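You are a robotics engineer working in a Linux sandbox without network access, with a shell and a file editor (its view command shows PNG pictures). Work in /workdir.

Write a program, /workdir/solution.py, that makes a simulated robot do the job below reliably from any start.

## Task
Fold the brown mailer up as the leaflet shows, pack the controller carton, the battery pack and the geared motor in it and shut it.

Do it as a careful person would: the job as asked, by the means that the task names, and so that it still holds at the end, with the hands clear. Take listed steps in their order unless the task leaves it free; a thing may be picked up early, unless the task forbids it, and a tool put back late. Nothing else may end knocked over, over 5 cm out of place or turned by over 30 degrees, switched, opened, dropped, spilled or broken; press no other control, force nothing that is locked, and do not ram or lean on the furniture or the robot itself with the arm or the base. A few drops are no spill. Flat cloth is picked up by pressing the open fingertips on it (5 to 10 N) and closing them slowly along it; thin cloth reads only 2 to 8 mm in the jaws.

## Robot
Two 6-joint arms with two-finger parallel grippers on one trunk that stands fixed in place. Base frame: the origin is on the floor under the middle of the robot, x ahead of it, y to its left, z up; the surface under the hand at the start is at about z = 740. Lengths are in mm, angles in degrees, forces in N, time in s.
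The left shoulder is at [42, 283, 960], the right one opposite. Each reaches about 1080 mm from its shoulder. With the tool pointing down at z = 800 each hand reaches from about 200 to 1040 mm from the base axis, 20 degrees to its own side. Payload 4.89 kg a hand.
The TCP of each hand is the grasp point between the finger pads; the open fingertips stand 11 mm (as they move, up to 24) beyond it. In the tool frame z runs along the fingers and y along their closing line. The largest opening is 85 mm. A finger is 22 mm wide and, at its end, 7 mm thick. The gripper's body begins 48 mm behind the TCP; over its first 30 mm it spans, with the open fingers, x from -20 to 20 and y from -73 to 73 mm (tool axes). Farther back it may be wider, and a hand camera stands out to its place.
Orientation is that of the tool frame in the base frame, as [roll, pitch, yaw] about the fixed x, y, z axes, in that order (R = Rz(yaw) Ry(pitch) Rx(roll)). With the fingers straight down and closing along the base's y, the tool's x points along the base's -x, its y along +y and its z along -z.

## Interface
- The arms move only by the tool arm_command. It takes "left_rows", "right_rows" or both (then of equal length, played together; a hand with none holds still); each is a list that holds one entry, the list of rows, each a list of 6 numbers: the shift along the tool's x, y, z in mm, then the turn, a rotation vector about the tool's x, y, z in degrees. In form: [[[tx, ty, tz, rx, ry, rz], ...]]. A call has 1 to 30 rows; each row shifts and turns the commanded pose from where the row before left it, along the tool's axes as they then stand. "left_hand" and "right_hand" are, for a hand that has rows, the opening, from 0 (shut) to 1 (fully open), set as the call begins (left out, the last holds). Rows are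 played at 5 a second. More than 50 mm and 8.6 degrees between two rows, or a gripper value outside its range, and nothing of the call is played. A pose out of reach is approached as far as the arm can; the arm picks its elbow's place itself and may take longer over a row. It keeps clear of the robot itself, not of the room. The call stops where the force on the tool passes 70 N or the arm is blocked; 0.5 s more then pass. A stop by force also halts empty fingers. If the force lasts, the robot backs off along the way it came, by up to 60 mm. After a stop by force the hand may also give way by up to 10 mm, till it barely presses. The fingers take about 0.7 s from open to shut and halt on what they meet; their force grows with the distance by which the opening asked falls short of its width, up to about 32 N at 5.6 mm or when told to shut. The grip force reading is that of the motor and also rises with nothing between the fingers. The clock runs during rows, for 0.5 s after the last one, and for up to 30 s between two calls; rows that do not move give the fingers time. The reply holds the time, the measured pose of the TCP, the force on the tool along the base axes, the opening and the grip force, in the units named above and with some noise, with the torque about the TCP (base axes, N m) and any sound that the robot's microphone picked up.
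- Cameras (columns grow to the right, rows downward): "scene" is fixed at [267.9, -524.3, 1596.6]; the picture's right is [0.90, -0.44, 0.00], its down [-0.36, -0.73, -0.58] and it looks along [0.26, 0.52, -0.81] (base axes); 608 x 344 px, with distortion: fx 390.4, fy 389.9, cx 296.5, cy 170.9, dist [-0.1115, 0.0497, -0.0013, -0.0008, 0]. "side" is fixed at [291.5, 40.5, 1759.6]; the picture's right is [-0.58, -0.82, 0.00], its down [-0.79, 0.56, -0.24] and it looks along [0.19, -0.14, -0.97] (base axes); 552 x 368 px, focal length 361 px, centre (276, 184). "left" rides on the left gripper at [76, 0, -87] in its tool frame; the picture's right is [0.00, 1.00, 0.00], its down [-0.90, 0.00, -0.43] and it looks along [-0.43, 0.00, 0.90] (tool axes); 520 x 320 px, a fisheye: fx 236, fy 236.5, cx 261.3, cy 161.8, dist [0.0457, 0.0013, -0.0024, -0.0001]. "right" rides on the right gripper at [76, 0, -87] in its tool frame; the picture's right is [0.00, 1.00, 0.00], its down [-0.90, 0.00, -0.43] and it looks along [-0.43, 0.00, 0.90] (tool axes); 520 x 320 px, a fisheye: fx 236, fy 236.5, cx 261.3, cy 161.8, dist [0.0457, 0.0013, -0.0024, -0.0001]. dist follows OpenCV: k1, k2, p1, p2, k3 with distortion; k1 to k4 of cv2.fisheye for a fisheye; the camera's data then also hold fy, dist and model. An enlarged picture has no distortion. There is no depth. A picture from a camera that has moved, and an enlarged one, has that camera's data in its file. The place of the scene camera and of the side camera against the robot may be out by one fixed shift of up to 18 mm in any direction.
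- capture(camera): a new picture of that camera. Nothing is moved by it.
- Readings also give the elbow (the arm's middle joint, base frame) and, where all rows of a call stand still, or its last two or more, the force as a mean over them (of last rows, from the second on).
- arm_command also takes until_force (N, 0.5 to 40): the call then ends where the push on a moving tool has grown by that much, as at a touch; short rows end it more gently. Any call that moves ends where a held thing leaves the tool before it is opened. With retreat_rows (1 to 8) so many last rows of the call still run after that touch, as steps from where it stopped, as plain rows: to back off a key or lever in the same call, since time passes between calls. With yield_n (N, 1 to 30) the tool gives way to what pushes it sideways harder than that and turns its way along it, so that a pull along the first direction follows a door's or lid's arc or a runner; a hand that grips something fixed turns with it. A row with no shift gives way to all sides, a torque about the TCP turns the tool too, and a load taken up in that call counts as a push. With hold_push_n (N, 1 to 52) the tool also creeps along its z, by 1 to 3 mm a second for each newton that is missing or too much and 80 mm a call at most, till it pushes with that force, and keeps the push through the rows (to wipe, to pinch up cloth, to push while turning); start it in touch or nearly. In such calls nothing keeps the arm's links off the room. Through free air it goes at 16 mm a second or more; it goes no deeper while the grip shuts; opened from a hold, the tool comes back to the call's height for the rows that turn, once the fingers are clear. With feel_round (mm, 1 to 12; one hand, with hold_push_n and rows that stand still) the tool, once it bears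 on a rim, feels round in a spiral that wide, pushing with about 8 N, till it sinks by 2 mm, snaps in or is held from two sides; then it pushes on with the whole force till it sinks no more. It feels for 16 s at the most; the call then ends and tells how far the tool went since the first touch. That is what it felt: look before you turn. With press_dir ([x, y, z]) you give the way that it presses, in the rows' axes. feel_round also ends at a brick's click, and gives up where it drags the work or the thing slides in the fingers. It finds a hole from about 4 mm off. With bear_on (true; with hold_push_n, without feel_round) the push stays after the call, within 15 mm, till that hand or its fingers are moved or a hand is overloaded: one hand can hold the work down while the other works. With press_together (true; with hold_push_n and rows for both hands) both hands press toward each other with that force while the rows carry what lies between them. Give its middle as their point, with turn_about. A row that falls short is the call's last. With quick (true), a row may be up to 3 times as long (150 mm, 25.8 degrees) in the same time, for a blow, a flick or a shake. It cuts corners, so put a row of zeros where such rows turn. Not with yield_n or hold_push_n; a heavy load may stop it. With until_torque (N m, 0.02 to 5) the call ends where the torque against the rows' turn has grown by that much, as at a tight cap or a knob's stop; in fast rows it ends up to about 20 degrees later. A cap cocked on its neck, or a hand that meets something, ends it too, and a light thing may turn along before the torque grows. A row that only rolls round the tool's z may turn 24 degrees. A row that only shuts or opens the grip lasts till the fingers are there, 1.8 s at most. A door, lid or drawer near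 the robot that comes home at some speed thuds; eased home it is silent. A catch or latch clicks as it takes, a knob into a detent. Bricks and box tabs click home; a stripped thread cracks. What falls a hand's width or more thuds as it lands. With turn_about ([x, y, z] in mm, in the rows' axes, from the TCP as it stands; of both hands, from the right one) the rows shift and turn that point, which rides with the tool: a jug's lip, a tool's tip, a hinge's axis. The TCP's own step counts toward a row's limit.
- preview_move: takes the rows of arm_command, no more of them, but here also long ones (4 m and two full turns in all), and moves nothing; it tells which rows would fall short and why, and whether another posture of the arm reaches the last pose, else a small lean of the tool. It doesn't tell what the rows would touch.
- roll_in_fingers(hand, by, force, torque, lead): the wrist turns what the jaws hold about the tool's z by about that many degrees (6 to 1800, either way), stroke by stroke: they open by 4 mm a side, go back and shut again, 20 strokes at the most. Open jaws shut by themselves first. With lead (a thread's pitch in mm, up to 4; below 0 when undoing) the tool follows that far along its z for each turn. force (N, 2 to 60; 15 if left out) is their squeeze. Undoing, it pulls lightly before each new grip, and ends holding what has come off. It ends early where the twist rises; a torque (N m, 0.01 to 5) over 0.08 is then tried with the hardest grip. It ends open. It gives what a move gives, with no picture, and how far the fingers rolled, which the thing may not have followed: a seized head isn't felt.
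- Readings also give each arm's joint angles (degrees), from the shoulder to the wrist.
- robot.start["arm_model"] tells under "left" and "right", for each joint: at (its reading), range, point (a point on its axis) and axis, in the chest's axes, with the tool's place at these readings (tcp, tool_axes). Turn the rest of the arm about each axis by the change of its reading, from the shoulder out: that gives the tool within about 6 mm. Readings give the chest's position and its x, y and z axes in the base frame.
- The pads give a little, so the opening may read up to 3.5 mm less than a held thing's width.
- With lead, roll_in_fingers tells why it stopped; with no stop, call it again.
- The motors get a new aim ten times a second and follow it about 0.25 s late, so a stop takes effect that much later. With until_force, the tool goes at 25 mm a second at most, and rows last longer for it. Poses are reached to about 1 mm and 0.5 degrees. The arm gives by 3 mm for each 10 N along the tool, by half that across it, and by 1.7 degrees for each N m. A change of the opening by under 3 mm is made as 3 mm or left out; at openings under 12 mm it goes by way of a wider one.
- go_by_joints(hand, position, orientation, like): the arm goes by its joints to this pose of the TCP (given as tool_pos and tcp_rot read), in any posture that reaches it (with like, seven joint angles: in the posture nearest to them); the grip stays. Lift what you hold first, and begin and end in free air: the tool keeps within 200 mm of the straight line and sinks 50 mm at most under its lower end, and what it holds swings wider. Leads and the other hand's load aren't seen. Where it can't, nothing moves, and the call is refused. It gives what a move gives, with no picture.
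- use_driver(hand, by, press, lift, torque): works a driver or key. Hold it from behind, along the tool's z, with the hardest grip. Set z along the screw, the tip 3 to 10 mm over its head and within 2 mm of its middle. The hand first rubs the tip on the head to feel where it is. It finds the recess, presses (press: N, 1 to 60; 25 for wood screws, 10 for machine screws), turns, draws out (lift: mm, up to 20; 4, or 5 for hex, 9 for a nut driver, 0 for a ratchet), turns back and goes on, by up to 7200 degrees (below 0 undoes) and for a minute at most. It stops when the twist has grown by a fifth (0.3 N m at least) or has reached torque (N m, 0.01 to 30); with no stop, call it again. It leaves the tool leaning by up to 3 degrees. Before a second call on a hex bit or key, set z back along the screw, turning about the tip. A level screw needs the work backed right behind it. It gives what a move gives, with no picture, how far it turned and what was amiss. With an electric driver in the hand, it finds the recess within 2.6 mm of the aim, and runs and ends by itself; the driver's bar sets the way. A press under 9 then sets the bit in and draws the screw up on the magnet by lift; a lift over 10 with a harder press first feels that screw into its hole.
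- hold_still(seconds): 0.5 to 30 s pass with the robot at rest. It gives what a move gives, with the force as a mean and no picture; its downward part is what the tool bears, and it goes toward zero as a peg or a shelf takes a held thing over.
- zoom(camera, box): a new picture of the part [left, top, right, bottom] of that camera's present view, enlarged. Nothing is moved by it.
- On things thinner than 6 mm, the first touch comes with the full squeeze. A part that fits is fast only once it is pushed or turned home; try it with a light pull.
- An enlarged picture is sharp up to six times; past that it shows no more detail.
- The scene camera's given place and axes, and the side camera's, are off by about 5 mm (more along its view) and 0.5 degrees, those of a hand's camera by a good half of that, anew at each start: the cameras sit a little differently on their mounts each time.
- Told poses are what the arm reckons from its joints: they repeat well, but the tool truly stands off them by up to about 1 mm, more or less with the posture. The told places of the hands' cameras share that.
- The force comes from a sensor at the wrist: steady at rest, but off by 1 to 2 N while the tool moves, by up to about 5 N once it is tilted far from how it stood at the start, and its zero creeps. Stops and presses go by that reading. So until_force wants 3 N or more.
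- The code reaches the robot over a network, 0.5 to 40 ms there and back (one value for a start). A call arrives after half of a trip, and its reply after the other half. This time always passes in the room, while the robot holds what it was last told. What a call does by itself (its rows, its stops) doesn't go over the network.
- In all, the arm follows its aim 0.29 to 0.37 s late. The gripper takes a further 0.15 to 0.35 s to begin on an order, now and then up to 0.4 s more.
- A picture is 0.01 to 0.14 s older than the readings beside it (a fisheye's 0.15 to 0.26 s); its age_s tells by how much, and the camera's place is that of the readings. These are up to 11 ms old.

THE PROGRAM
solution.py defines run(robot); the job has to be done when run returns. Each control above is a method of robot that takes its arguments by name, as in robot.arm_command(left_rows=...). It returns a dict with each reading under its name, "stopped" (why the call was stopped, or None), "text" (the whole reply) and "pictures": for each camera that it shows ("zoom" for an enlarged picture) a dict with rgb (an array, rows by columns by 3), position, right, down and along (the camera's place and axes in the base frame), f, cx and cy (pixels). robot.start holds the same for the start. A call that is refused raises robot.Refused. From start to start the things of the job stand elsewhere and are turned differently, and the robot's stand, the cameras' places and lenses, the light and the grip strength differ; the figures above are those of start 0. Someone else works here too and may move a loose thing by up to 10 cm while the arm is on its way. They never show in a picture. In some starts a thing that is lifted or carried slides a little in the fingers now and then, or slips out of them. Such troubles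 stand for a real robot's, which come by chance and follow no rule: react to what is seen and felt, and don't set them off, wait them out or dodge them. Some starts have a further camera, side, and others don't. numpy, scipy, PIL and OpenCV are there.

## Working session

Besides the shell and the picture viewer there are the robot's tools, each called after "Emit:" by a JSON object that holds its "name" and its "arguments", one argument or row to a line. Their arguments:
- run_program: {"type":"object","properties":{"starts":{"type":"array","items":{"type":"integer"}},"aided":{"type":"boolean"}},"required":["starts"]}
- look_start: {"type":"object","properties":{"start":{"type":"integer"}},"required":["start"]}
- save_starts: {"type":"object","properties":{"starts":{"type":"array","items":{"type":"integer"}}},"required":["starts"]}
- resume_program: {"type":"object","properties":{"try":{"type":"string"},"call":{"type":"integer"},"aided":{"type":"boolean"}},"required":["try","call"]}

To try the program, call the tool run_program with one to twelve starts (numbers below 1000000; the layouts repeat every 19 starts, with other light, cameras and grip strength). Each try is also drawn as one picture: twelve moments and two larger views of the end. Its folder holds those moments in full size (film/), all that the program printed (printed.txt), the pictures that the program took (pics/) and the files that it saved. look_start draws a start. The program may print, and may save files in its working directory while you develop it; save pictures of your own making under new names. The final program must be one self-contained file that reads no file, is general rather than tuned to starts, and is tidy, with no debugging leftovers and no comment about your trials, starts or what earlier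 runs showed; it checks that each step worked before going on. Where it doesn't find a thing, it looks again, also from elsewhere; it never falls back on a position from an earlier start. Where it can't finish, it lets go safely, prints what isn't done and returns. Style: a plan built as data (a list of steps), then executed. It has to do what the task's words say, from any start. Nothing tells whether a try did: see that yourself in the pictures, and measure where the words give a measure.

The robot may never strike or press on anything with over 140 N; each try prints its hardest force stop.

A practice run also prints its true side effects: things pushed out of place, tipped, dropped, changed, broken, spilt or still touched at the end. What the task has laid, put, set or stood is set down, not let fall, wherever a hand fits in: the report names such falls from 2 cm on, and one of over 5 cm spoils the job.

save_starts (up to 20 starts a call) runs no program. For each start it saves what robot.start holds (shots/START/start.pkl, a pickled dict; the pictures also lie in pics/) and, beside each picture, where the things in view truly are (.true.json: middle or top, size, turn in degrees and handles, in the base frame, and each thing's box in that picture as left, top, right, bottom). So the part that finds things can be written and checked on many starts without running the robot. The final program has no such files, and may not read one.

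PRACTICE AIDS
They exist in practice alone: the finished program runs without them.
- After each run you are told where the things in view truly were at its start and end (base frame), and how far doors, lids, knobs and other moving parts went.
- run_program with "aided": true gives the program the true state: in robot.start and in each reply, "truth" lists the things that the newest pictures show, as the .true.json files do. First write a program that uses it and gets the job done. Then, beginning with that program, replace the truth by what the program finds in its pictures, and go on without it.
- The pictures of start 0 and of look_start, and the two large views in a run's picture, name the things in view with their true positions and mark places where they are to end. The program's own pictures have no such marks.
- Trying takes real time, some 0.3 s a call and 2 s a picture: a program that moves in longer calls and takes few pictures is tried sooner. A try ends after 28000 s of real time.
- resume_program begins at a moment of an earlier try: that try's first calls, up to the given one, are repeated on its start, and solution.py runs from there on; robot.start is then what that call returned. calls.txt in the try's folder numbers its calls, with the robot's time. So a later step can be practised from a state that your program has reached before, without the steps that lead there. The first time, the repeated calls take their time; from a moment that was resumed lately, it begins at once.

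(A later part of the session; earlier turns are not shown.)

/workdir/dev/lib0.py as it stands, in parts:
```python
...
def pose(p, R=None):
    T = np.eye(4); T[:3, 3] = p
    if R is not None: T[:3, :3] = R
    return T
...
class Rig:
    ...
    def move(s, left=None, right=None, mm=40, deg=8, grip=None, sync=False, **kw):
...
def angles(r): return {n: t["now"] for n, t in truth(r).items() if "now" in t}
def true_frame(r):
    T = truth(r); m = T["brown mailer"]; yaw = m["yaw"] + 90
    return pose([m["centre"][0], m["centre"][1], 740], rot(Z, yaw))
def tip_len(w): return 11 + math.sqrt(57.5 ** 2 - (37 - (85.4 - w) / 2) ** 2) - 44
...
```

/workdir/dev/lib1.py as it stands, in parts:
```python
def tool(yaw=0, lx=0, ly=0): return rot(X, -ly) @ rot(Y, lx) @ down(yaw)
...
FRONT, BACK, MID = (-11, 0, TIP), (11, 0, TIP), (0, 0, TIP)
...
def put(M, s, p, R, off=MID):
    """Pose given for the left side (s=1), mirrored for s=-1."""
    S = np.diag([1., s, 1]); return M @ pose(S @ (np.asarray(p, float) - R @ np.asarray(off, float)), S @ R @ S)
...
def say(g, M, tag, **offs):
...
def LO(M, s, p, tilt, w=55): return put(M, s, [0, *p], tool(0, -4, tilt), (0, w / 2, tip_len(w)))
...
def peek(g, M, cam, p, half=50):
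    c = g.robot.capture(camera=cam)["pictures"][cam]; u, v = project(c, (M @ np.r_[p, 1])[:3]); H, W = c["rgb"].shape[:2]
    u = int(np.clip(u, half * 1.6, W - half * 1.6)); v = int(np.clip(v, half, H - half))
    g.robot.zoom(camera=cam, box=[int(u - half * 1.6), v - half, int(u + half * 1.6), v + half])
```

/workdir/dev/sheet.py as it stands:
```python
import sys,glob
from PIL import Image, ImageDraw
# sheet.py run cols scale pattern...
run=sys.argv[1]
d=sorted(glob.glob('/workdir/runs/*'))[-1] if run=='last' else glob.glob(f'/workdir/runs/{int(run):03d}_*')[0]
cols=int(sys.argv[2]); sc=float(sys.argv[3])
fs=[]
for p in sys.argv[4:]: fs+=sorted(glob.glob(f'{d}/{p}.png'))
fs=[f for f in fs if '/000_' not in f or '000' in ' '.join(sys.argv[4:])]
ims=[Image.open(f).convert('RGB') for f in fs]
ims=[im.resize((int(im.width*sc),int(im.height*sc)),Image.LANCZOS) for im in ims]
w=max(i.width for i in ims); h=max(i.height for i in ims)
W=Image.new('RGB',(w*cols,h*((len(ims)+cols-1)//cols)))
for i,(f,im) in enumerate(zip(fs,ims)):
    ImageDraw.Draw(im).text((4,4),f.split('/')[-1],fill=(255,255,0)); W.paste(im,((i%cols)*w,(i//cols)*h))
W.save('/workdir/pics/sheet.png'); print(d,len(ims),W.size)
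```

Emit:
{"name": "resume_program", "arguments": {
  "try": "runs/034_start2",
  "call": 103,
  "aided": true
}}

```text
start 2: the program ran to its end; ended at 213 s after 12 calls; force stops 0; side effects: kit mailer right front ear is still touched; kit mailer right back ear is still touched; kit mailer lid is still touched; picture: runs/036_start2/film.png
truly, at the start (base frame, mm): brown mailer middle [572.0, -88.0, 741.0], turned -75.0 degrees; controller carton middle [687.0, -424.0, 749.0], turned -174.0 degrees; brown mailer inside top [576.0, -87.0, 743.0], turned -75.0 degrees; battery pack middle [575.0, 381.0, 749.0], turned 36.0 degrees; geared motor middle [817.0, 127.0, 749.0], turned 99.0 degrees; brown mailer right wall top middle [615.0, -244.0, 741.0], turned to 0.0 degrees (shut 90.0, open 0.0); brown mailer right inner wall middle [624.0, -278.0, 741.0], turned to 0.0 degrees (shut 90.0, open 0.0); brown mailer right outer wall middle [605.0, -210.0, 741.0], turned to -0.0 degrees (shut 90.0, open 0.0); brown mailer right front ear middle [516.0, -224.0, 741.0], turned to -0.0 degrees (shut 90.0, open 0.0); brown mailer right back ear middle [690.0, -176.0, 741.0], turned to 0.0 degrees (shut 90.0, open 0.0); brown mailer front wall middle [484.0, -113.0, 741.0], turned to 0.0 degrees (shut 90.0, open 0.0); brown mailer right lid wing middle [775.0, -142.0, 741.0], turned to 0.0 degrees (shut 90.0, open 0.0); brown mailer back wall middle [660.0, -64.0, 741.0], turned to -0.0 degrees (shut 90.0, open 0.0); brown mailer left inner wall middle [519.0, 102.0, 741.0], turned to 0.0 degrees (shut 90.0, open 0.0); brown mailer left back ear middle [628.0, 48.0, 741.0], turned to 0.0 degrees (shut 90.0, open 0.0); brown mailer left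 wall top middle [529.0, 68.0, 741.0], turned to 0.0 degrees (shut 90.0, open 0.0)
truly, at the end (base frame, mm): brown mailer middle [551.0, -95.0, 741.0], turned -75.0 degrees; controller carton middle [687.0, -424.0, 749.0], turned -174.0 degrees; brown mailer inside top [555.0, -94.0, 743.0], turned -75.0 degrees; battery pack middle [575.0, 381.0, 749.0], turned 36.0 degrees; geared motor middle [817.0, 127.0, 749.0], turned 99.0 degrees; brown mailer left wall top middle [528.0, -8.0, 808.0], turned to 69.4 degrees (shut 90.0, open 0.0); brown mailer left inner wall middle [529.0, -12.0, 777.0], turned to 109.3 degrees (shut 90.0, open 0.0); brown mailer left outer wall middle [527.0, -5.0, 774.0], turned to 89.9 degrees (shut 90.0, open 0.0); brown mailer left front ear middle [495.0, -17.0, 773.0], turned to 89.6 degrees (shut 90.0, open 0.0); brown mailer right back ear middle [610.0, -176.0, 775.0], turned to 83.0 degrees (shut 90.0, open 0.0); brown mailer right front ear middle [542.0, -192.0, 773.0], turned to 86.4 degrees (shut 90.0, open 0.0); brown mailer right outer wall middle [584.0, -217.0, 744.0], turned to 4.8 degrees (shut 90.0, open 0.0); brown mailer right lid wing middle [644.0, -180.0, 864.0], turned to -0.7 degrees (shut 90.0, open 0.0); brown mailer left lid wing middle [588.0, 25.0, 864.0], turned to 0.4 degrees (shut 90.0, open 0.0); brown mailer right wall top middle [593.0, -251.0, 747.0], turned to 1.0 degrees (shut 90.0, open 0.0); brown mailer front wall middle [493.0, -111.0, 774.0], turned to 88.4 degrees (shut 90.0, open 0.0)
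truly, parts that move: brown mailer right wall top turns from 90 (shut) to 0 (open) degrees: 0 at the start, 0 to 1.2 on the way, 1 at the end; brown mailer right inner wall turns from 90 (shut) to 0 (open) degrees: 0 at the start, 0 to 0.3 on the way, 0.3 at the end; brown mailer right outer wall turns from 90 (shut) to 0 (open) degrees: -0 at the start, -0 to 18.2 on the way, 4.8 at the end; brown mailer right front ear turns from 90 (shut) to 0 (open) degrees: -0 at the start, -0 to 87.8 on the way, 86.4 at the end; brown mailer right back ear turns from 90 (shut) to 0 (open) degrees: 0 at the start, 0 to 84.3 on the way, 83 at the end; brown mailer front wall turns from 90 (shut) to 0 (open) degrees: 0 at the start, 0 to 90.2 on the way, 88.4 at the end; brown mailer right lid wing turns from 90 (shut) to 0 (open) degrees: 0 at the start, -0.7 to 0.1 on the way, -0.7 at the end; brown mailer back wall turns from 90 (shut) to 0 (open) degrees: -0 at the start, -0 to 83.9 on the way, 82.6 at the end
197 pressed 85.7 83.4 r(1,-90,57) e[1 0 4] F[0 0 9] w37 | bw=83 fw=86 l=5 rbe=84 rfe=87 row=5 @0,0,2,-0 t0
198 pressed 86.6 83.9 r(1,-90,56) e[0 0 3] F[0 0 8] w37 | bw=84 fw=87 l=4 rbe=84 rfe=87 row=5 @0,0,1,-0 t0
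199 pressed 85.2 82.6 r(1,-90,55) e[0 0 3] F[0 0 7] w47 | bw=83 fw=85 l=6 rbe=84 rfe=87 row=5 @0,0,1,-0 t0
201 up l(-0,81,79) e[-1  0  1] F[-1  1  3] w55 | lbe=90 lfe=90 liw=14 low=90 lwt=26 rbe=84 rfe=88 row=5 @-1,0,3,-0 t1
202 33 l(1,70,62) e[0 0 0] F[0 0 3] w55 | lbe=90 lfe=90 liw=13 low=90 lwt=62 rbe=84 rfe=87 row=5 @0,0,1,-0 t0
204 12 l(0,67,53) e[0 0 1] F[0 1 2] w55 | lbe=90 lfe=90 liw=10 low=90 lwt=86 rbe=84 rfe=87 row=5 @0,0,1,-0 t0
205 0 l(1,68,47) e[0 0 1] F[ 1 -1  2] w55 | fw=87 lbe=90 lfe=90 liw=16 low=90 lwt=92 rbe=84 rfe=87 row=5 @0,0,1,-0 t0
206 44 l(1,73,35) e[ 0 -1  1] F[0 0 3] w44 | fw=87 lbe=90 lfe=90 liw=36 low=90 lwt=94 rbe=84 rfe=87 row=5 @0,0,1,-0 t0
208 30 l(0,81,28) e[0 1 0] F[1 2 1] w30 | fw=88 lbe=90 lfe=90 liw=57 low=90 lwt=94 rbe=83 rfe=86 row=5 @0,0,1,-0 t0
210 18 l(0,85,28) e[ 0 -1  3] F[2 0 7] w20 | lbe=89 lfe=90 liw=72 low=89 lwt=92 rbe=84 rfe=87 row=5 @0,0,1,-0 t0
211 pinch l(0,88,29) e[ 0 -2  4] F[ 0 -1  8] w15 r(1,-91,54) e[ 0 -1  2] F[0 0 6] w36 | lbe=89 lfe=90 liw=96 low=89 lwt=75 rbe=82 rfe=85 row=5 @0,0,1,-0 t0
213 open l(0,88,29) e[ 0 -2  3] F[0 0 0] w30 | lbe=90 lfe=90 liw=109 low=90 lwt=69 rbe=83 rfe=86 row=5 @-0,-1,1,-0 t0
```

```bash
cd /workdir/dev; tail -14 ../runs/036_start2/calls.txt; cat > e20.py <<'E'
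def main(g):
    M = true_frame(g.r); h = "left"; s = 1; L = lambda *a: LO(M, s, *a)
    print(g.r["text"]); print([k for k in g.r])
    g.move(left=[g.cmd[h]] * 3, grip=50); say(g, M, "open", left=MID); print(g.r["text"][-300:])
    g.move(left=[pose([0, 0, 70]) @ g.cmd[h], L((170, 150), 20, 9.5)]); say(g, M, "free", left=MID)
    P = lambda x, z, w: put(M, -1, [x, 90, z], tool(-90), (0, 0, tip_len(w)))
    g.move(right=[P(0, 70, 36), P(-10, 150, 36), put(M, -1, [-20, 40, 110], tool(-90, 0, 25))], mm=30); say(g, M, "free")
    peek(g, M, "right", [-30, 88, 5], 30)
    peek(g, M, "right", [30, 88, 5], 30)
    peek(g, M, "right", [-50, 88, 60], 30)
    peek(g, M, "right", [50, 88, 60], 30)
E
cat lib0.py lib1.py e20.py > ../solution.py
```

```text
102 194.6 s arm_command
103 196.2 s arm_command
104 197.0 s arm_command
105 197.8 s arm_command
106 199.4 s arm_command
107 201.2 s arm_command
108 202.4 s arm_command
109 203.6 s arm_command
110 204.6 s arm_command
111 206.2 s arm_command
112 208.0 s arm_command
113 209.8 s arm_command
114 211.2 s arm_command
115 213.2 s arm_command
```

Emit:
{"name": "resume_program", "arguments": {
  "try": "runs/036_start2",
  "call": 115,
  "aided": true
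}}

```text
start 2: the program ran to its end; ended at 219 s after 11 calls; force stops 0; side effects: none; picture: runs/037_start2/film.png
truly, at the start (base frame, mm): brown mailer middle [572.0, -88.0, 741.0], turned -75.0 degrees; controller carton middle [687.0, -424.0, 749.0], turned -174.0 degrees; brown mailer inside top [576.0, -87.0, 743.0], turned -75.0 degrees; battery pack middle [575.0, 381.0, 749.0], turned 36.0 degrees; geared motor middle [817.0, 127.0, 749.0], turned 99.0 degrees; brown mailer right wall top middle [615.0, -244.0, 741.0], turned to 0.0 degrees (shut 90.0, open 0.0); brown mailer right inner wall middle [624.0, -278.0, 741.0], turned to 0.0 degrees (shut 90.0, open 0.0); brown mailer right outer wall middle [605.0, -210.0, 741.0], turned to -0.0 degrees (shut 90.0, open 0.0); brown mailer right front ear middle [516.0, -224.0, 741.0], turned to -0.0 degrees (shut 90.0, open 0.0); brown mailer right back ear middle [690.0, -176.0, 741.0], turned to 0.0 degrees (shut 90.0, open 0.0); brown mailer front wall middle [484.0, -113.0, 741.0], turned to 0.0 degrees (shut 90.0, open 0.0); brown mailer right lid wing middle [775.0, -142.0, 741.0], turned to 0.0 degrees (shut 90.0, open 0.0); brown mailer back wall middle [660.0, -64.0, 741.0], turned to -0.0 degrees (shut 90.0, open 0.0); brown mailer left inner wall middle [519.0, 102.0, 741.0], turned to 0.0 degrees (shut 90.0, open 0.0); brown mailer left back ear middle [628.0, 48.0, 741.0], turned to 0.0 degrees (shut 90.0, open 0.0); brown mailer left wall top middle [529.0, 68.0, 741.0], turned to 0.0 degrees (shut 90.0, open 0.0)
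truly, at the end (base frame, mm): brown mailer middle [552.0, -95.0, 741.0], turned -75.0 degrees; controller carton middle [687.0, -424.0, 749.0], turned -174.0 degrees; brown mailer inside top [556.0, -94.0, 743.0], turned -75.0 degrees; battery pack middle [575.0, 381.0, 749.0], turned 36.0 degrees; geared motor middle [817.0, 127.0, 749.0], turned 99.0 degrees; brown mailer lid middle [616.0, -78.0, 863.0], turned to 8.3 degrees (shut 90.0, open 0.0); brown mailer right lid wing middle [644.0, -180.0, 864.0], turned to -0.7 degrees (shut 90.0, open 0.0); brown mailer right front ear middle [544.0, -192.0, 774.0], turned to 86.6 degrees (shut 90.0, open 0.0); brown mailer left lid wing middle [587.0, 25.0, 864.0], turned to 0.4 degrees (shut 90.0, open 0.0); brown mailer front wall middle [494.0, -111.0, 774.0], turned to 88.2 degrees (shut 90.0, open 0.0); brown mailer right back ear middle [612.0, -175.0, 776.0], turned to 83.2 degrees (shut 90.0, open 0.0); brown mailer tuck flap middle [614.0, -78.0, 950.0], turned to -0.2 degrees (shut 90.0, open 0.0); brown mailer left wall top middle [528.0, -8.0, 808.0], turned to 69.4 degrees (shut 90.0, open 0.0); brown mailer back wall middle [613.0, -79.0, 774.0], turned to 82.8 degrees (shut 90.0, open 0.0); brown mailer right outer wall middle [585.0, -217.0, 744.0], turned to 4.8 degrees (shut 90.0, open 0.0); brown mailer left outer wall middle [527.0, -5.0, 774.0], turned to 89.9 degrees (shut 90.0, open 0.0)
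truly, parts that move: brown mailer right wall top turns from 90 (shut) to 0 (open) degrees: 0 at the start, 0 to 1 on the way, 1 at the end; brown mailer right inner wall turns from 90 (shut) to 0 (open) degrees: 0 at the start, 0 to 0.3 on the way, 0.3 at the end; brown mailer right outer wall turns from 90 (shut) to 0 (open) degrees: -0 at the start, -0 to 5.2 on the way, 4.8 at the end; brown mailer right front ear turns from 90 (shut) to 0 (open) degrees: -0 at the start, -0 to 87.8 on the way, 86.6 at the end; brown mailer right back ear turns from 90 (shut) to 0 (open) degrees: 0 at the start, 0 to 84.3 on the way, 83.2 at the end; brown mailer front wall turns from 90 (shut) to 0 (open) degrees: 0 at the start, 0 to 88.4 on the way, 88.2 at the end; brown mailer right lid wing turns from 90 (shut) to 0 (open) degrees: 0 at the start, -0.7 to 0 on the way, -0.7 at the end; brown mailer back wall turns from 90 (shut) to 0 (open) degrees: -0 at the start, -0 to 84.5 on the way, 82.8 at the end
time: 213.2
left_tool_pos: [526.9, -8.8, 792.9]
left_tcp_rot: [-178.9, 4.2, -164.9]
left_force: [0.1, -0.3, -0.1]
left_mean force: [-0.02, 0.54, 0.6]
left_ft_torque: [0.03, 0.01, 0.0]
left_gripper_width: 30.4
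left_grip_force: 0.0
left_joint angles: [31.3, 33.9, 0.0, 102.7, 140.3, 92.3, 46.3]
left_elbow: [259.0, 291.2, 1313.0]
right_tool_pos: [575.0, -181.2, 818.3]
right_tcp_rot: [-180.0, -0.2, -75.0]
right_force: [0.2, 0.1, 6.9]
right_mean force: [0.11, -0.06, 6.69]
right_ft_torque: [-0.09, -0.08, -0.01]
right_gripper_width: 36.5
right_grip_force: 0.0
right_joint angles: [11.3, 25.3, 0.0, 111.2, 136.5, 90.2, -93.7]
right_elbow: [237.1, -378.0, 1343.9]
left joints allow a turn about the tool's z of: [220.0, -120.0]
chest position: [0.0, -0.1, 960.0]
chest axes: [[1.0, 0.0, 0.0001], [0.0, 1.0, 0.0], [-0.0001, 0.0, 1.0]]
['stopped', 'text', 'time', 'left_tool_pos', 'left_tcp_rot', 'left_force', 'left_mean force', 'left_ft_torque', 'left_gripper_width', 'left_grip_force', 'left_joint angles', 'left_elbow', 'right_tool_pos', 'right_tcp_rot', 'right_force', 'right_mean force', 'right_ft_torque', 'right_gripper_width', 'right_grip_force', 'right_joint angles', 'right_elbow', "left joints allow a turn about the tool's z of", 'chest position', 'chest axes', 'truth', 'pictures', 'arm_model']
215 open l(1,89,29) e[0 0 0] F[0 0 0] w50 | lbe=90 lfe=90 liw=109 low=90 lwt=69 rbe=83 rfe=86 row=5 @0,0,1,-0 t0
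: 36.5
right_grip_force: 0.1
right_joint angles: [11.3, 25.3, 0.0, 111.1, 136.5, 90.2, -93.7]
right_elbow: [237.1, -378.0, 1343.9]
left joints allow a turn about the tool's z of: [220.0, -120.0]
chest position: [0.0, -0.1, 960.0]
chest axes: [[1.0, 0.0, 0.0001], [0.0, 1.0, 0.0], [-0.0001, 0.0, 1.0]]
216 free l(-1,165,150) e[ 0  0 -2] F[-1 -1  1] w50 | bw=84 fw=88 lwt=69 l=4 rbe=83 rfe=86 row=5 @0,0,1,-0 t0
219 free | bw=83 fw=88 low=90 lwt=69 l=8 rbe=83 rfe=87 row=5 @1,-0,1,-0 t0
```

```bash
cd /workdir/dev; python sheet.py last 2 0.9 'pics/*zoom'
```

```text
/workdir/runs/037_start2 4 (936, 936)
```

View /workdir/pics/sheet.png

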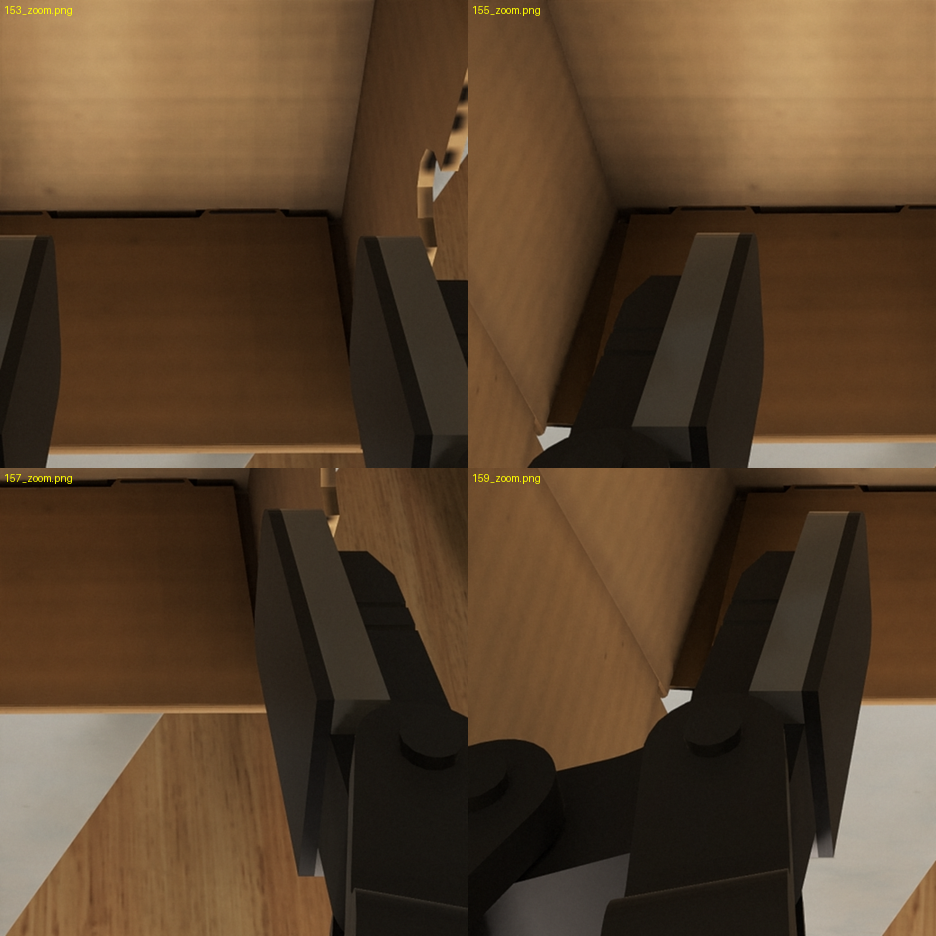

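```bash
cd /workdir/dev; tail -2 ../runs/037_start2/calls.txt; cat > e21.py <<'E'
def fine(g):
    a = angles(g.r); print("   ", {''.join(w[0] for w in n.split()): v for n, v in a.items() if abs(v) > 10}, [l for l in g.r["text"].split("\n") if "click" in l or "sound" in l or "heard" in l])
def main(g):
    M = true_frame(g.r); h = "left"; s = 1; L = lambda *a: LO(M, s, *a)
    g.move(right=[put(M, -1, [-20, 140, 150], tool(-90, 0, 0))], mm=30)
    g.move(left=[L((104, 110), 0, 28), L((104, 25), 0, 28)], grip=28); say(g, M, "at", left=MID); fine(g)
    g.move(left=[L((104, 25), 0, 28)] * 8, grip=0); say(g, M, "pinch", left=MID); fine(g)
    g.r = g.robot.hold_still(seconds=2); say(g, M, "pinch", left=MID); fine(g)
    g.move(left=[L((104, 25), 0, 28)] * 4, grip=28); say(g, M, "open", left=MID); fine(g)
    g.move(left=[L((104, 90), 0, 28)]); 
    P = lambda z: put(M, s, [0, 89, z], tool(0))
    g.move(left=[P(90), P(90), P(75)], grip=0)
    for z in (68, 65, 62, 59, 56):
        g.move(left=P(z), mm=3); say(g, M, z, left=MID); fine(g)
    g.move(left=[P(70), P(100)]); say(g, M, "off", left=MID); fine(g)
E
cat lib0.py lib1.py e21.py > ../solution.py
```

```text
125 218.7 s capture
126 218.7 s zoom
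```

Emit:
{"name": "resume_program", "arguments": {
  "try": "runs/037_start2",
  "call": 118,
  "aided": true
}}

```text
start 2: the program ran to its end; ended at 238 s after 13 calls; force stops 0; side effects: none; picture: runs/038_start2/film.png
truly, at the start (base frame, mm): brown mailer middle [572.0, -88.0, 741.0], turned -75.0 degrees; controller carton middle [687.0, -424.0, 749.0], turned -174.0 degrees; brown mailer inside top [576.0, -87.0, 743.0], turned -75.0 degrees; battery pack middle [575.0, 381.0, 749.0], turned 36.0 degrees; geared motor middle [817.0, 127.0, 749.0], turned 99.0 degrees; brown mailer right wall top middle [615.0, -244.0, 741.0], turned to 0.0 degrees (shut 90.0, open 0.0); brown mailer right inner wall middle [624.0, -278.0, 741.0], turned to 0.0 degrees (shut 90.0, open 0.0); brown mailer right outer wall middle [605.0, -210.0, 741.0], turned to -0.0 degrees (shut 90.0, open 0.0); brown mailer right front ear middle [516.0, -224.0, 741.0], turned to -0.0 degrees (shut 90.0, open 0.0); brown mailer right back ear middle [690.0, -176.0, 741.0], turned to 0.0 degrees (shut 90.0, open 0.0); brown mailer front wall middle [484.0, -113.0, 741.0], turned to 0.0 degrees (shut 90.0, open 0.0); brown mailer right lid wing middle [775.0, -142.0, 741.0], turned to 0.0 degrees (shut 90.0, open 0.0); brown mailer back wall middle [660.0, -64.0, 741.0], turned to -0.0 degrees (shut 90.0, open 0.0); brown mailer left inner wall middle [519.0, 102.0, 741.0], turned to 0.0 degrees (shut 90.0, open 0.0); brown mailer left back ear middle [628.0, 48.0, 741.0], turned to 0.0 degrees (shut 90.0, open 0.0); brown mailer left wall top middle [529.0, 68.0, 741.0], turned to 0.0 degrees (shut 90.0, open 0.0)
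truly, at the end (base frame, mm): brown mailer middle [551.0, -94.0, 741.0], turned -75.0 degrees; controller carton middle [687.0, -424.0, 749.0], turned -174.0 degrees; brown mailer inside top [554.0, -93.0, 743.0], turned -75.0 degrees; battery pack middle [575.0, 381.0, 749.0], turned 36.0 degrees; geared motor middle [817.0, 127.0, 749.0], turned 99.0 degrees; brown mailer left wall top middle [527.0, -7.0, 808.0], turned to 69.4 degrees (shut 90.0, open 0.0); brown mailer left lid wing middle [587.0, 26.0, 864.0], turned to 0.4 degrees (shut 90.0, open 0.0); brown mailer left inner wall middle [528.0, -11.0, 777.0], turned to 109.3 degrees (shut 90.0, open 0.0); brown mailer left outer wall middle [526.0, -4.0, 774.0], turned to 89.8 degrees (shut 90.0, open 0.0); brown mailer left front ear middle [492.0, -16.0, 776.0], turned to 89.5 degrees (shut 90.0, open 0.0); brown mailer right lid wing middle [642.0, -179.0, 864.0], turned to -0.7 degrees (shut 90.0, open 0.0); brown mailer lid middle [614.0, -77.0, 863.0], turned to 8.4 degrees (shut 90.0, open 0.0); brown mailer tuck flap middle [612.0, -77.0, 950.0], turned to -0.2 degrees (shut 90.0, open 0.0); brown mailer back wall middle [611.0, -78.0, 774.0], turned to 82.8 degrees (shut 90.0, open 0.0); brown mailer front wall middle [490.0, -110.0, 773.0], turned to 82.8 degrees (shut 90.0, open 0.0); brown mailer right front ear middle [539.0, -192.0, 776.0], turned to 86.5 degrees (shut 90.0, open 0.0)
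truly, parts that move: brown mailer right wall top turns from 90 (shut) to 0 (open) degrees: 0 at the start, 0 to 1 on the way, 1 at the end; brown mailer right inner wall turns from 90 (shut) to 0 (open) degrees: 0 at the start, 0 to 0.3 on the way, 0.3 at the end; brown mailer right outer wall turns from 90 (shut) to 0 (open) degrees: -0 at the start, -0 to 4.8 on the way, 4.8 at the end; brown mailer right front ear turns from 90 (shut) to 0 (open) degrees: -0 at the start, -0 to 86.6 on the way, 86.5 at the end; brown mailer right back ear turns from 90 (shut) to 0 (open) degrees: 0 at the start, 0 to 83.2 on the way, 83.1 at the end; brown mailer front wall turns from 90 (shut) to 0 (open) degrees: 0 at the start, 0 to 88.4 on the way, 82.8 at the end; brown mailer right lid wing turns from 90 (shut) to 0 (open) degrees: 0 at the start, -0.7 to 0 on the way, -0.7 at the end; brown mailer back wall turns from 90 (shut) to 0 (open) degrees: -0 at the start, -0 to 84.5 on the way, 82.8 at the end
222 at l(-1,90,25) e[-1  0  0] F[ 0 -1  1] w28 | bw=83 fw=88 lfe=90 liw=109 low=90 lwt=69 l=8 rbe=83 rfe=87 @0,-0,1,-0 t0
    {'liw': 109.3, 'low': 89.9, 'lwt': 69.4, 'lfe': 89.6, 'fw': 88.2, 'bw': 82.8, 'rfe': 86.6, 'rbe': 83.2} []
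226 pinch l(-1,92,24) e[-1  2  0] F[0 0 1] w9 | bw=83 fw=88 lfe=90 liw=110 low=90 lwt=70 l=8 rbe=83 rfe=86 @-2,1,2,-0 t0
    {'liw': 110.5, 'low': 90.0, 'lwt': 69.6, 'lfe': 89.6, 'fw': 88.1, 'bw': 82.8, 'rfe': 86.5, 'rbe': 83.1} []
228 pinch l(-1,92,24) e[-1  2  0] F[0 0 1] w9 | bw=83 fw=88 lfe=90 liw=110 low=90 lwt=70 l=8 rbe=83 rfe=86 @-1,1,1,-0 t0
    {'liw': 110.5, 'low': 90.0, 'lwt': 69.6, 'lfe': 89.6, 'fw': 88.1, 'bw': 82.8, 'rfe': 86.5, 'rbe': 83.1} []
230 open l(-1,92,24) e[-1  2  0] F[0 0 1] w28 | bw=83 fw=83 lfe=90 liw=109 low=90 lwt=70 l=8 rbe=83 rfe=86 @-2,1,1,-0 t0
    {'liw': 108.9, 'low': 90.0, 'lwt': 70.1, 'lfe': 89.6, 'fw': 82.9, 'bw': 82.8, 'rfe': 86.5, 'rbe': 83.1} []
233 68 l(-1,90,69) e[-1  1  1] F[0 1 4] w0 | bw=83 fw=83 lfe=90 liw=110 low=90 lwt=69 l=8 rbe=83 rfe=86 @-2,1,1,-0 t0
    {'lwt': 69.3, 'liw': 109.5, 'low': 89.9, 'lfe': 89.6, 'bw': 82.8, 'fw': 82.8, 'rfe': 86.5, 'rbe': 83.1} []
234 65 l(-1,90,69) e[-1  1  4] F[-1  2 10] w0 | bw=83 fw=83 lfe=90 liw=109 low=90 lwt=69 l=8 rbe=83 rfe=86 @-2,1,1,-0 t0
    {'lwt': 69.4, 'liw': 109.4, 'low': 89.9, 'lfe': 89.6, 'bw': 82.8, 'fw': 82.8, 'rfe': 86.5, 'rbe': 83.1} []
235 62 l(-1,90,68) e[-1  1  6] F[-2  3 15] w0 | bw=83 fw=83 lfe=90 liw=109 low=90 lwt=70 l=8 rbe=83 rfe=86 @-2,1,1,-0 t0
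    {'lwt': 69.5, 'liw': 109.3, 'low': 90.0, 'lfe': 89.7, 'bw': 82.8, 'fw': 82.8, 'rfe': 86.5, 'rbe': 83.1} []
236 59 l(-1,90,68) e[-1  1  9] F[-3  3 21] w0 | bw=83 fw=83 lfe=90 liw=110 low=90 lwt=69 l=8 rbe=83 rfe=86 @-2,1,1,-0 t0
    {'lwt': 69.3, 'liw': 109.5, 'low': 90.2, 'lfe': 90.2, 'bw': 82.8, 'fw': 82.8, 'rfe': 86.5, 'rbe': 83.1} []
237 56 l(-1,89,68) e[-1  0 12] F[-4  6 28] w0 | bw=83 fw=83 lfe=91 liw=110 low=90 lwt=69 l=8 rbe=83 rfe=86 @-2,1,1,-0 t0
    {'lwt': 69.1, 'liw': 109.6, 'low': 90.5, 'lfe': 90.7, 'bw': 82.8, 'fw': 82.8, 'rfe': 86.5, 'rbe': 83.1} []
238 off l(-1,90,100) e[-1  1  0] F[-1  0  0] w0 | bw=83 fw=83 lfe=90 liw=109 low=90 lwt=69 l=8 rfe=86 @-1,1,1,-0 t0
    {'lwt': 69.4, 'liw': 109.3, 'low': 89.8, 'lfe': 89.5, 'bw': 82.8, 'fw': 82.8, 'rfe': 86.5} []
```

```bash
cd /workdir/dev; tail -2 ../runs/038_start2/calls.txt; cat >> lib1.py <<'E'
def fine(g):
    a = angles(g.r); print("   ", " ".join(f"{''.join(w[0] for w in n.split())}={v}" for n, v in sorted(a.items()) if abs(v) > 10), [l for l in g.r["text"].split("\n") if "click" in l or "sound" in l or "heard" in l])
E
cat > e22.py <<'E'
def main(g):
    M = true_frame(g.r); h = "left"; s = 1; L = lambda *a: LO(M, s, *a)
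    P = lambda x, z, w: put(M, -1, [x, 90, z], tool(-90), (0, 0, tip_len(w)))
    g.move(left=[L((104, 110), 0, 28)] * 2, grip=28)
    g.move(left=[L((104, 25), 0, 28)], right=[P(-15, 120, 56), P(0, 90, 56), P(0, 70, 56)], grip={"right": 56})
    for z in (64, 62, 60, 58, 56):
        g.move(right=P(0, z, 56), mm=4); say(g, M, z, right=(0, 0, tip_len(56))); fine(g)
        a = angles(g.r)
        if min(a.get("front wall", 0), a.get("back wall", 0)) > 85.3: break
    g.move(left=[L((104, 25), 0, 28)] * 8, grip=0); say(g, M, "pinch", left=MID); fine(g)
    g.move(left=[L((104, 25), 0, 28)] * 4, grip=28); say(g, M, "open", left=MID); fine(g)
E
cat lib0.py lib1.py e22.py > ../solution.py
```

```text
130 236.6 s arm_command
131 237.6 s arm_command
```

Emit:
{"name": "resume_program", "arguments": {
  "try": "runs/038_start2",
  "call": 131,
  "aided": true
}}

```text
start 2: the program ran to its end; ended at 250 s after 9 calls; force stops 0; side effects: kit mailer right front ear is still touched; kit mailer right back ear is still touched; kit mailer lid is still touched; picture: runs/039_start2/film.png
truly, at the start (base frame, mm): brown mailer middle [572.0, -88.0, 741.0], turned -75.0 degrees; controller carton middle [687.0, -424.0, 749.0], turned -174.0 degrees; brown mailer inside top [576.0, -87.0, 743.0], turned -75.0 degrees; battery pack middle [575.0, 381.0, 749.0], turned 36.0 degrees; geared motor middle [817.0, 127.0, 749.0], turned 99.0 degrees; brown mailer right wall top middle [615.0, -244.0, 741.0], turned to 0.0 degrees (shut 90.0, open 0.0); brown mailer right inner wall middle [624.0, -278.0, 741.0], turned to 0.0 degrees (shut 90.0, open 0.0); brown mailer right outer wall middle [605.0, -210.0, 741.0], turned to -0.0 degrees (shut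 90.0, open 0.0); brown mailer right front ear middle [516.0, -224.0, 741.0], turned to -0.0 degrees (shut 90.0, open 0.0); brown mailer right back ear middle [690.0, -176.0, 741.0], turned to 0.0 degrees (shut 90.0, open 0.0); brown mailer front wall middle [484.0, -113.0, 741.0], turned to 0.0 degrees (shut 90.0, open 0.0); brown mailer right lid wing middle [775.0, -142.0, 741.0], turned to 0.0 degrees (shut 90.0, open 0.0); brown mailer back wall middle [660.0, -64.0, 741.0], turned to -0.0 degrees (shut 90.0, open 0.0); brown mailer left inner wall middle [519.0, 102.0, 741.0], turned to 0.0 degrees (shut 90.0, open 0.0); brown mailer left back ear middle [628.0, 48.0, 741.0], turned to 0.0 degrees (shut 90.0, open 0.0); brown mailer left wall top middle [529.0, 68.0, 741.0], turned to 0.0 degrees (shut 90.0, open 0.0)
truly, at the end (base frame, mm): brown mailer middle [553.0, -93.0, 742.0], turned -74.0 degrees; controller carton middle [687.0, -424.0, 749.0], turned -174.0 degrees; brown mailer inside top [556.0, -92.0, 743.0], turned -74.0 degrees; battery pack middle [575.0, 381.0, 749.0], turned 36.0 degrees; geared motor middle [817.0, 127.0, 749.0], turned 99.0 degrees; brown mailer left inner wall middle [529.0, -10.0, 777.0], turned to 109.3 degrees (shut 90.0, open 0.0); brown mailer left outer wall middle [527.0, -3.0, 774.0], turned to 89.9 degrees (shut 90.0, open 0.0); brown mailer left wall top middle [528.0, -7.0, 808.0], turned to 69.4 degrees (shut 90.0, open 0.0); brown mailer left front ear middle [497.0, -16.0, 772.0], turned to 89.6 degrees (shut 90.0, open 0.0); brown mailer right front ear middle [547.0, -191.0, 772.0], turned to 84.5 degrees (shut 90.0, open 0.0); brown mailer right back ear middle [613.0, -173.0, 775.0], turned to 82.1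 degrees (shut 90.0, open 0.0); brown mailer right lid wing middle [645.0, -177.0, 864.0], turned to -0.7 degrees (shut 90.0, open 0.0); brown mailer right outer wall middle [587.0, -214.0, 744.0], turned to 4.6 degrees (shut 90.0, open 0.0); brown mailer right wall top middle [597.0, -249.0, 747.0], turned to 0.9 degrees (shut 90.0, open 0.0); brown mailer left lid wing middle [586.0, 27.0, 864.0], turned to 0.4 degrees (shut 90.0, open 0.0); brown mailer front wall middle [496.0, -109.0, 774.0], turned to 90.8 degrees (shut 90.0, open 0.0)
truly, parts that move: brown mailer right wall top turns from 90 (shut) to 0 (open) degrees: 0 at the start, 0 to 1 on the way, 0.9 at the end; brown mailer right inner wall turns from 90 (shut) to 0 (open) degrees: 0 at the start, 0 to 0.3 on the way, 0.3 at the end; brown mailer right outer wall turns from 90 (shut) to 0 (open) degrees: -0 at the start, -0 to 4.8 on the way, 4.6 at the end; brown mailer right front ear turns from 90 (shut) to 0 (open) degrees: -0 at the start, -0 to 86.6 on the way, 84.5 at the end; brown mailer right back ear turns from 90 (shut) to 0 (open) degrees: 0 at the start, 0 to 83.2 on the way, 82.1 at the end; brown mailer front wall turns from 90 (shut) to 0 (open) degrees: 0 at the start, 0 to 90.8 on the way, 90.8 at the end; brown mailer right lid wing turns from 90 (shut) to 0 (open) degrees: 0 at the start, -0.7 to 0 on the way, -0.7 at the end; brown mailer back wall turns from 90 (shut) to 0 (open) degrees: -0 at the start, -0 to 84.5 on the way, 82.8 at the end
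242 64 r(0,-90,65) e[0 0 1] F[0 0 2] w57 | fw=83 lfe=90 liw=109 low=90 lwt=69 rbe=83 rfe=86 row=5 @1,-0,1,1 t0
    fw=82.9 lfe=89.5 liw=109.3 low=89.8 lwt=69.4 rbe=83.1 rfe=86.5 []
242 62 r(1,-90,64) e[1 0 2] F[0 0 6] w57 | fw=84 lfe=90 liw=109 low=90 lwt=69 rbe=83 rfe=86 row=5 @1,-0,1,1 t0
    fw=84.0 lfe=89.5 liw=109.2 low=89.8 lwt=69.4 rbe=83.1 rfe=86.5 []
243 60 r(0,-90,62) e[0 0 2] F[-1  1  6] w57 | fw=86 lfe=90 liw=109 low=90 lwt=69 rbe=83 rfe=86 row=5 @1,-0,2,1 t0
    fw=86.3 lfe=89.5 liw=109.2 low=89.9 lwt=69.4 rbe=83.1 rfe=86.4 []
245 58 r(1,-90,61) e[1 0 3] F[0 0 9] w56 | fw=89 lfe=90 liw=99 low=89 lwt=68 rbe=83 rfe=86 row=5 @1,-0,2,1 t0
    fw=89.2 lfe=89.5 liw=99.2 low=89.0 lwt=67.5 rbe=82.9 rfe=86.0 []
246 56 r(1,-90,61) e[1 0 5] F[ 0  1 11] w56 | fw=90 lfe=90 liw=99 low=89 lwt=68 rbe=83 rfe=86 row=5 @1,-0,2,1 t0
    fw=89.9 lfe=89.5 liw=98.8 low=89.1 lwt=68.4 rbe=82.8 rfe=85.9 []
248 pinch l(-1,90,24) e[-1  0 -1] F[2 2 0] w10 | fw=91 lfe=90 liw=111 low=90 lwt=69 rbe=82 rfe=84 row=5 @2,0,2,1 t0
    fw=90.7 lfe=89.6 liw=110.9 low=90.0 lwt=69.1 rbe=81.9 rfe=84.5 []
250 open l(-1,91,24) e[-1  1 -1] F[0 0 1] w28 | fw=91 lfe=90 liw=109 low=90 lwt=69 rbe=82 rfe=84 row=5 @2,0,2,1 t0
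    fw=90.8 lfe=89.6 liw=109.3 low=89.9 lwt=69.4 rbe=82.1 rfe=84.5 []
```

```bash
cd /workdir; grep -l "lwt=" runs/*/printed.txt; for r in 028 029 030 031 032 033; do echo == $r; grep -h "lwt=" runs/${r}_*/printed.txt | cut -c1-190 | tail -14; done
```

```text
runs/010_start15/printed.txt
runs/023_start15/printed.txt
runs/028_start2/printed.txt
runs/029_start2/printed.txt
runs/030_start2/printed.txt
runs/031_start2/printed.txt
runs/032_start2/printed.txt
runs/033_start2/printed.txt
runs/034_start2/printed.txt
runs/035_start2/printed.txt
runs/036_start2/printed.txt
runs/037_start2/printed.txt
runs/038_start2/printed.txt
runs/039_start2/printed.txt
== 028
179 under l(-2,214,26) e[1 2 2] F[1 9 3] w40 | bw=70 fw=90 lfe=86 liw=11 low=-7 lwt=11 rbe=84 rfe=87 row=12 @0,-7,22,-0 t12
181 down l(-2,209,32) e[0 0 0] F[0 1 1] w40 r(-58,-45,8) e[1 0 8] F[-4 -1 22] w3 | bw=70 fw=90 lbe=85 lfe=86 liw=8 low=27 lwt=9 rbe=84 rfe=87 @1,-0,2,-0 t0
183 60 l(-1,150,83) e[1 1 0] F[-1  0  2] w55 | fw=90 lbe=85 lfe=88 liw=6 low=68 lwt=6 rbe=84 rfe=87 @1,-0,2,-0 t0
184 90 l(-1,75,67) e[1 1 1] F[0 2 3] w55 | fw=90 lbe=96 lfe=90 liw=14 low=90 lwt=43 rbe=84 rfe=87 @1,-0,2,-0 t0
186 26 l(-1,69,58) e[1 0 1] F[0 1 3] w55 | bw=70 fw=90 lbe=99 lfe=90 liw=32 low=90 lwt=56 rbe=84 rfe=87 @1,-0,1,-0 t0
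187 2 l(-1,68,45) e[1 0 0] F[1 1 2] w55 | bw=69 fw=90 lbe=94 lfe=90 liw=78 low=90 lwt=38 rbe=84 rfe=87 @1,-0,1,-0 t0
189 44 l(-2,72,39) e[ 1 -1  5] F[-2 -1 13] w46 | bw=70 fw=90 lbe=89 lfe=90 liw=102 low=89 lwt=27 rbe=84 rfe=87 @1,-0,1,-0 t0
190 30 l(-2,74,38) e[ 1 -6 10] F[ -1 -14  21] w41 | bw=70 fw=90 lbe=89 lfe=90 liw=110 low=90 lwt=23 rbe=84 rfe=87 @1,-0,1,-0 t0
191 18 l(-2,76,38) e[  1 -10  13] F[  0 -25  24] w41 | bw=70 fw=90 lbe=89 lfe=90 liw=110 low=90 lwt=23 rbe=84 rfe=87 @1,1,1,-0 t0
193 pinch l(-2,79,38) e[  1 -11  13] F[ -1 -27  22] w39 | bw=70 fw=90 lbe=89 lfe=90 liw=111 low=90 lwt=23 rbe=84 rfe=87 @2,3,1,-0 t0
195 open l(-2,78,39) e[  1 -12  13] F[ 0 -3  0] w40 | bw=71 fw=89 lbe=89 lfe=90 liw=111 low=90 lwt=23 rbe=84 rfe=87 @2,3,2,1 t0
197 free r(-57,-42,8) e[0 0 0] F[ 0 -1  3] w3 | fw=89 lbe=85 lfe=86 liw=64 low=50 lwt=26 rbe=84 rfe=87 @2,3,1,-0 t0
== 029
208 ear pinch r(39,-91,24) e[ 0  0 -1] F[1 0 0] w3 | bw=71 fw=80 liw=64 lwt=26 l=11 rbe=90 rfe=87 @1,-1,2,-0 t0
214 90 l(-2,71,61) e[0 0 0] F[-1  1  1] w55 | lbe=90 lfe=89 liw=64 low=89 lwt=28 rbe=90 rfe=87 @1,-0,2,-0 t0
215 22 l(-2,69,55) e[0 0 0] F[0 0 0] w55 r(33,-90,16) e[1 0 7] F[-2 -1 14] w3 | lbe=89 lfe=89 liw=68 low=88 lwt=30 rbe=90 rfe=87 @1,-0,2,-0 t0
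216 2 l(-3,68,46) e[-1  0  1] F[0 0 0] w55 r(33,-90,15) e[1 0 6] F[-1  1 14] w3 | lbe=89 lfe=89 liw=81 low=88 lwt=36 rbe=90 rfe=87 @1,-1,2,1 t0
217 44 l(-3,73,35) e[0 0 1] F[0 0 1] w44 | lbe=90 lfe=89 liw=94 low=89 lwt=41 rbe=90 rfe=87 @1,-1,2,-0 t0
219 30 l(-3,80,28) e[0 0 1] F[ 0 -1  0] w30 | lbe=90 lfe=89 liw=108 low=89 lwt=45 rbe=90 rfe=87 @1,-1,2,1 t0
220 18 l(-3,86,26) e[ 0 -1  1] F[0 0 3] w18 | lbe=90 lfe=90 liw=121 low=90 lwt=46 rbe=90 rfe=87 @1,-0,1,-0 t0
222 pinch l(-3,90,26) e[0 0 0] F[0 0 0] w9 r(33,-90,15) e[1 0 6] F[-1  0 14] w3 | lbe=90 lfe=90 liw=123 low=90 lwt=56 rbe=90 rfe=87 @1,-0,2,-0 t0
223 open l(-4,90,26) e[-1  0  1] F[ 0 -2  2] w30 | lbe=90 lfe=90 liw=117 low=90 lwt=47 rbe=90 rfe=87 @1,-0,2,-0 t0
225 free r(33,-90,15) e[1 1 6] F[-1  2 15] w3 | bw=90 fw=80 liw=70 lwt=28 rbe=89 rfe=87 @2,0,2,-1 t0
== 030
222 3 l(-4,90,25) e[0 0 3] F[-1  0  6] w9 | bw=90 lfe=90 liw=122 low=90 lwt=57 rbe=90 rfe=87 @0,0,1,-0 t0
224 6 l(-4,90,25) e[0 0 6] F[-1  1 10] w9 | bw=90 lfe=90 liw=122 low=90 lwt=58 rbe=90 rfe=87 @0,0,1,-0 t0
224 10 l(-4,90,25) e[ 0  0 10] F[-2  3 19] w9 | bw=90 lfe=90 liw=121 low=90 lwt=58 rbe=90 rfe=87 @0,0,1,-0 t0
226 15 l(-4,90,25) e[ 0  0 15] F[-4  6 30] w9 | bw=90 lfe=90 liw=121 low=90 lwt=59 rbe=90 rfe=87 @0,0,1,-0 t0
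227 open l(-5,90,25) e[0 0 0] F[ 0 -2 -1] w30 | bw=90 lfe=90 liw=115 low=90 lwt=50 rbe=90 rfe=87 @0,0,2,-0 t0
228 free l(-5,91,106) e[0 1 1] F[0 0 0] w30 | bw=90 lfe=86 liw=71 low=52 lwt=31 rbe=89 rfe=87 @1,1,2,-1 t0
== 031
191 under l(-2,224,82) e[0 0 0] F[ 0 -1  1] w55 | bw=86 fw=80 liw=3 low=6 lwt=3 rbe=88 rfe=87 row=19 @1,-8,32,-2 t19
193 down l(-2,191,67) e[0 0 0] F[-1  0  0] w55 r(31,-91,7) e[-1  0 -2] F[-2 -1 18] w3 | bw=88 lfe=86 liw=7 low=48 lwt=8 rbe=88 rfe=87 @1,1,2,-2 t0
195 up l(-6,97,90) e[-4 16 11] F[-12  56  24] w66 | bw=88 lbe=86 lfe=86 liw=20 llw=2 low=54 lwt=12 rbe=95 rfe=87 row=6 @-2,-15,8,2 t4
196 halt l(4,97,80) e[0 0 0] F[-1  2  8] w62 r(34,-87,8) e[0 0 0] F[ 2 -1  1] w3 | bw=86 lbe=87 lfe=86 liw=14 llw=67 low=73 lwt=9 rbe=95 rfe=87 row=6 @0,0,1,0 t0 stops so far: 1, the hardest
== 032
199 rolled r(32,-97,17) e[0 0 0] F[2 0 0] w3 | bw=84 fw=80 lwt=-2 l=-19 rbe=80 rfe=87 row=18 @17,3,32,-11 t19
== 033
202 under l(0,224,82) e[0 0 0] F[0 1 1] w55 | bw=91 fw=80 liw=2 low=5 lwt=3 rbe=88 rfe=87 row=20 @3,-6,33,-2 t20
205 down l(0,192,67) e[0 0 0] F[-1  0  1] w55 r(23,-91,16) e[ 1  0 11] F[-2 -1 26] w3 | bw=92 fw=80 liw=8 low=46 lwt=8 rbe=89 rfe=87 row=6 @3,0,2,-1 t1
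206 up l(-0,81,79) e[0 0 1] F[-1  2  3] w56 | bw=92 lbe=90 lfe=90 liw=14 low=90 lwt=27 rbe=89 rfe=87 row=6 @3,0,2,-1 t0
208 33 l(1,70,62) e[ 0 -1  0] F[1 1 4] w56 | bw=92 lbe=90 lfe=92 liw=18 low=90 lwt=57 rbe=89 rfe=87 row=6 @3,0,1,-1 t0
209 12 l(1,67,54) e[0 0 2] F[-1  2  5] w56 | bw=92 fw=80 lbe=94 lfe=93 liw=38 low=90 lwt=58 rbe=89 rfe=87 row=6 @3,0,1,-1 t0
210 0 l(1,68,48) e[0 0 2] F[1 4 4] w56 | bw=92 fw=80 lbe=98 lfe=94 liw=51 low=91 lwt=59 rbe=89 rfe=87 row=6 @3,0,1,-1 t0
212 44 l(0,73,36) e[0 0 0] F[-1 -1  2] w47 | bw=91 fw=80 lbe=92 lfe=92 liw=73 low=89 lwt=58 rbe=89 rfe=87 row=6 @3,0,1,-1 t0
213 30 l(-0,80,28) e[0 0 0] F[0 0 1] w29 | bw=91 fw=80 lbe=90 lfe=92 liw=92 low=90 lwt=61 rbe=89 rfe=87 row=6 @3,-1,1,-1 t0
214 18 l(0,86,27) e[0 0 1] F[-1 -1  3] w19 | bw=91 fw=80 lbe=90 lfe=89 liw=106 low=89 lwt=60 rbe=89 rfe=87 row=6 @3,0,1,-1 t0
216 pinch l(-0,90,26) e[0 0 0] F[-1 -1  1] w9 r(24,-91,17) e[0 0 0] F[ 3 -1 -1] w3 | bw=91 fw=81 lbe=90 lfe=90 liw=119 low=90 lwt=60 rbe=89 rfe=87 row=6 @3,-1,2,-1 t0
217 open l(0,90,26) e[0 0 0] F[ 0 -1  2] w30 | bw=91 fw=82 lbe=90 lfe=89 liw=109 low=89 lwt=54 rbe=89 rfe=87 row=6 @3,0,1,-1 t0
```

```bash
cd /workdir/dev; cat > e23.py <<'E'
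def main(g):
    M = true_frame(g.r)
    g.move(left=put(M, 1, [-30, 260, 200], tool(0)))
    g.move(right=[put(M, -1, [-20, 100, 200], tool(-90))])
    g.move(right=[put(M, 1, [-20, -40, 160], tool(-90)), put(M, 1, [-15, 20, 120], tool(-90))], grip=30); say(g, M, "a")
    g.move(right=[put(M, 1, [-15, 20, 50], tool(-90))]) if False else None
    g.move(right=[put(M, 1, [-20, 0, 170], tool(-90)), put(M, 1, [-30, 0, 170], tool(0)), put(M, 1, [-20, 20, 170], tool(89)), put(M, 1, [-12, 66, 35], tool(89, 0, -12))], grip=0); say(g, M, "b"); fine(g)
    peek(g, M, "right", [-30, 86, 3], 27)
    peek(g, M, "right", [30, 86, 3], 27)
    peek(g, M, "right", [-55, 88, 65], 27)
    peek(g, M, "right", [55, 88, 65], 27)
E
cat lib0.py lib1.py e23.py > ../solution.py
```

```text
(no output)
```

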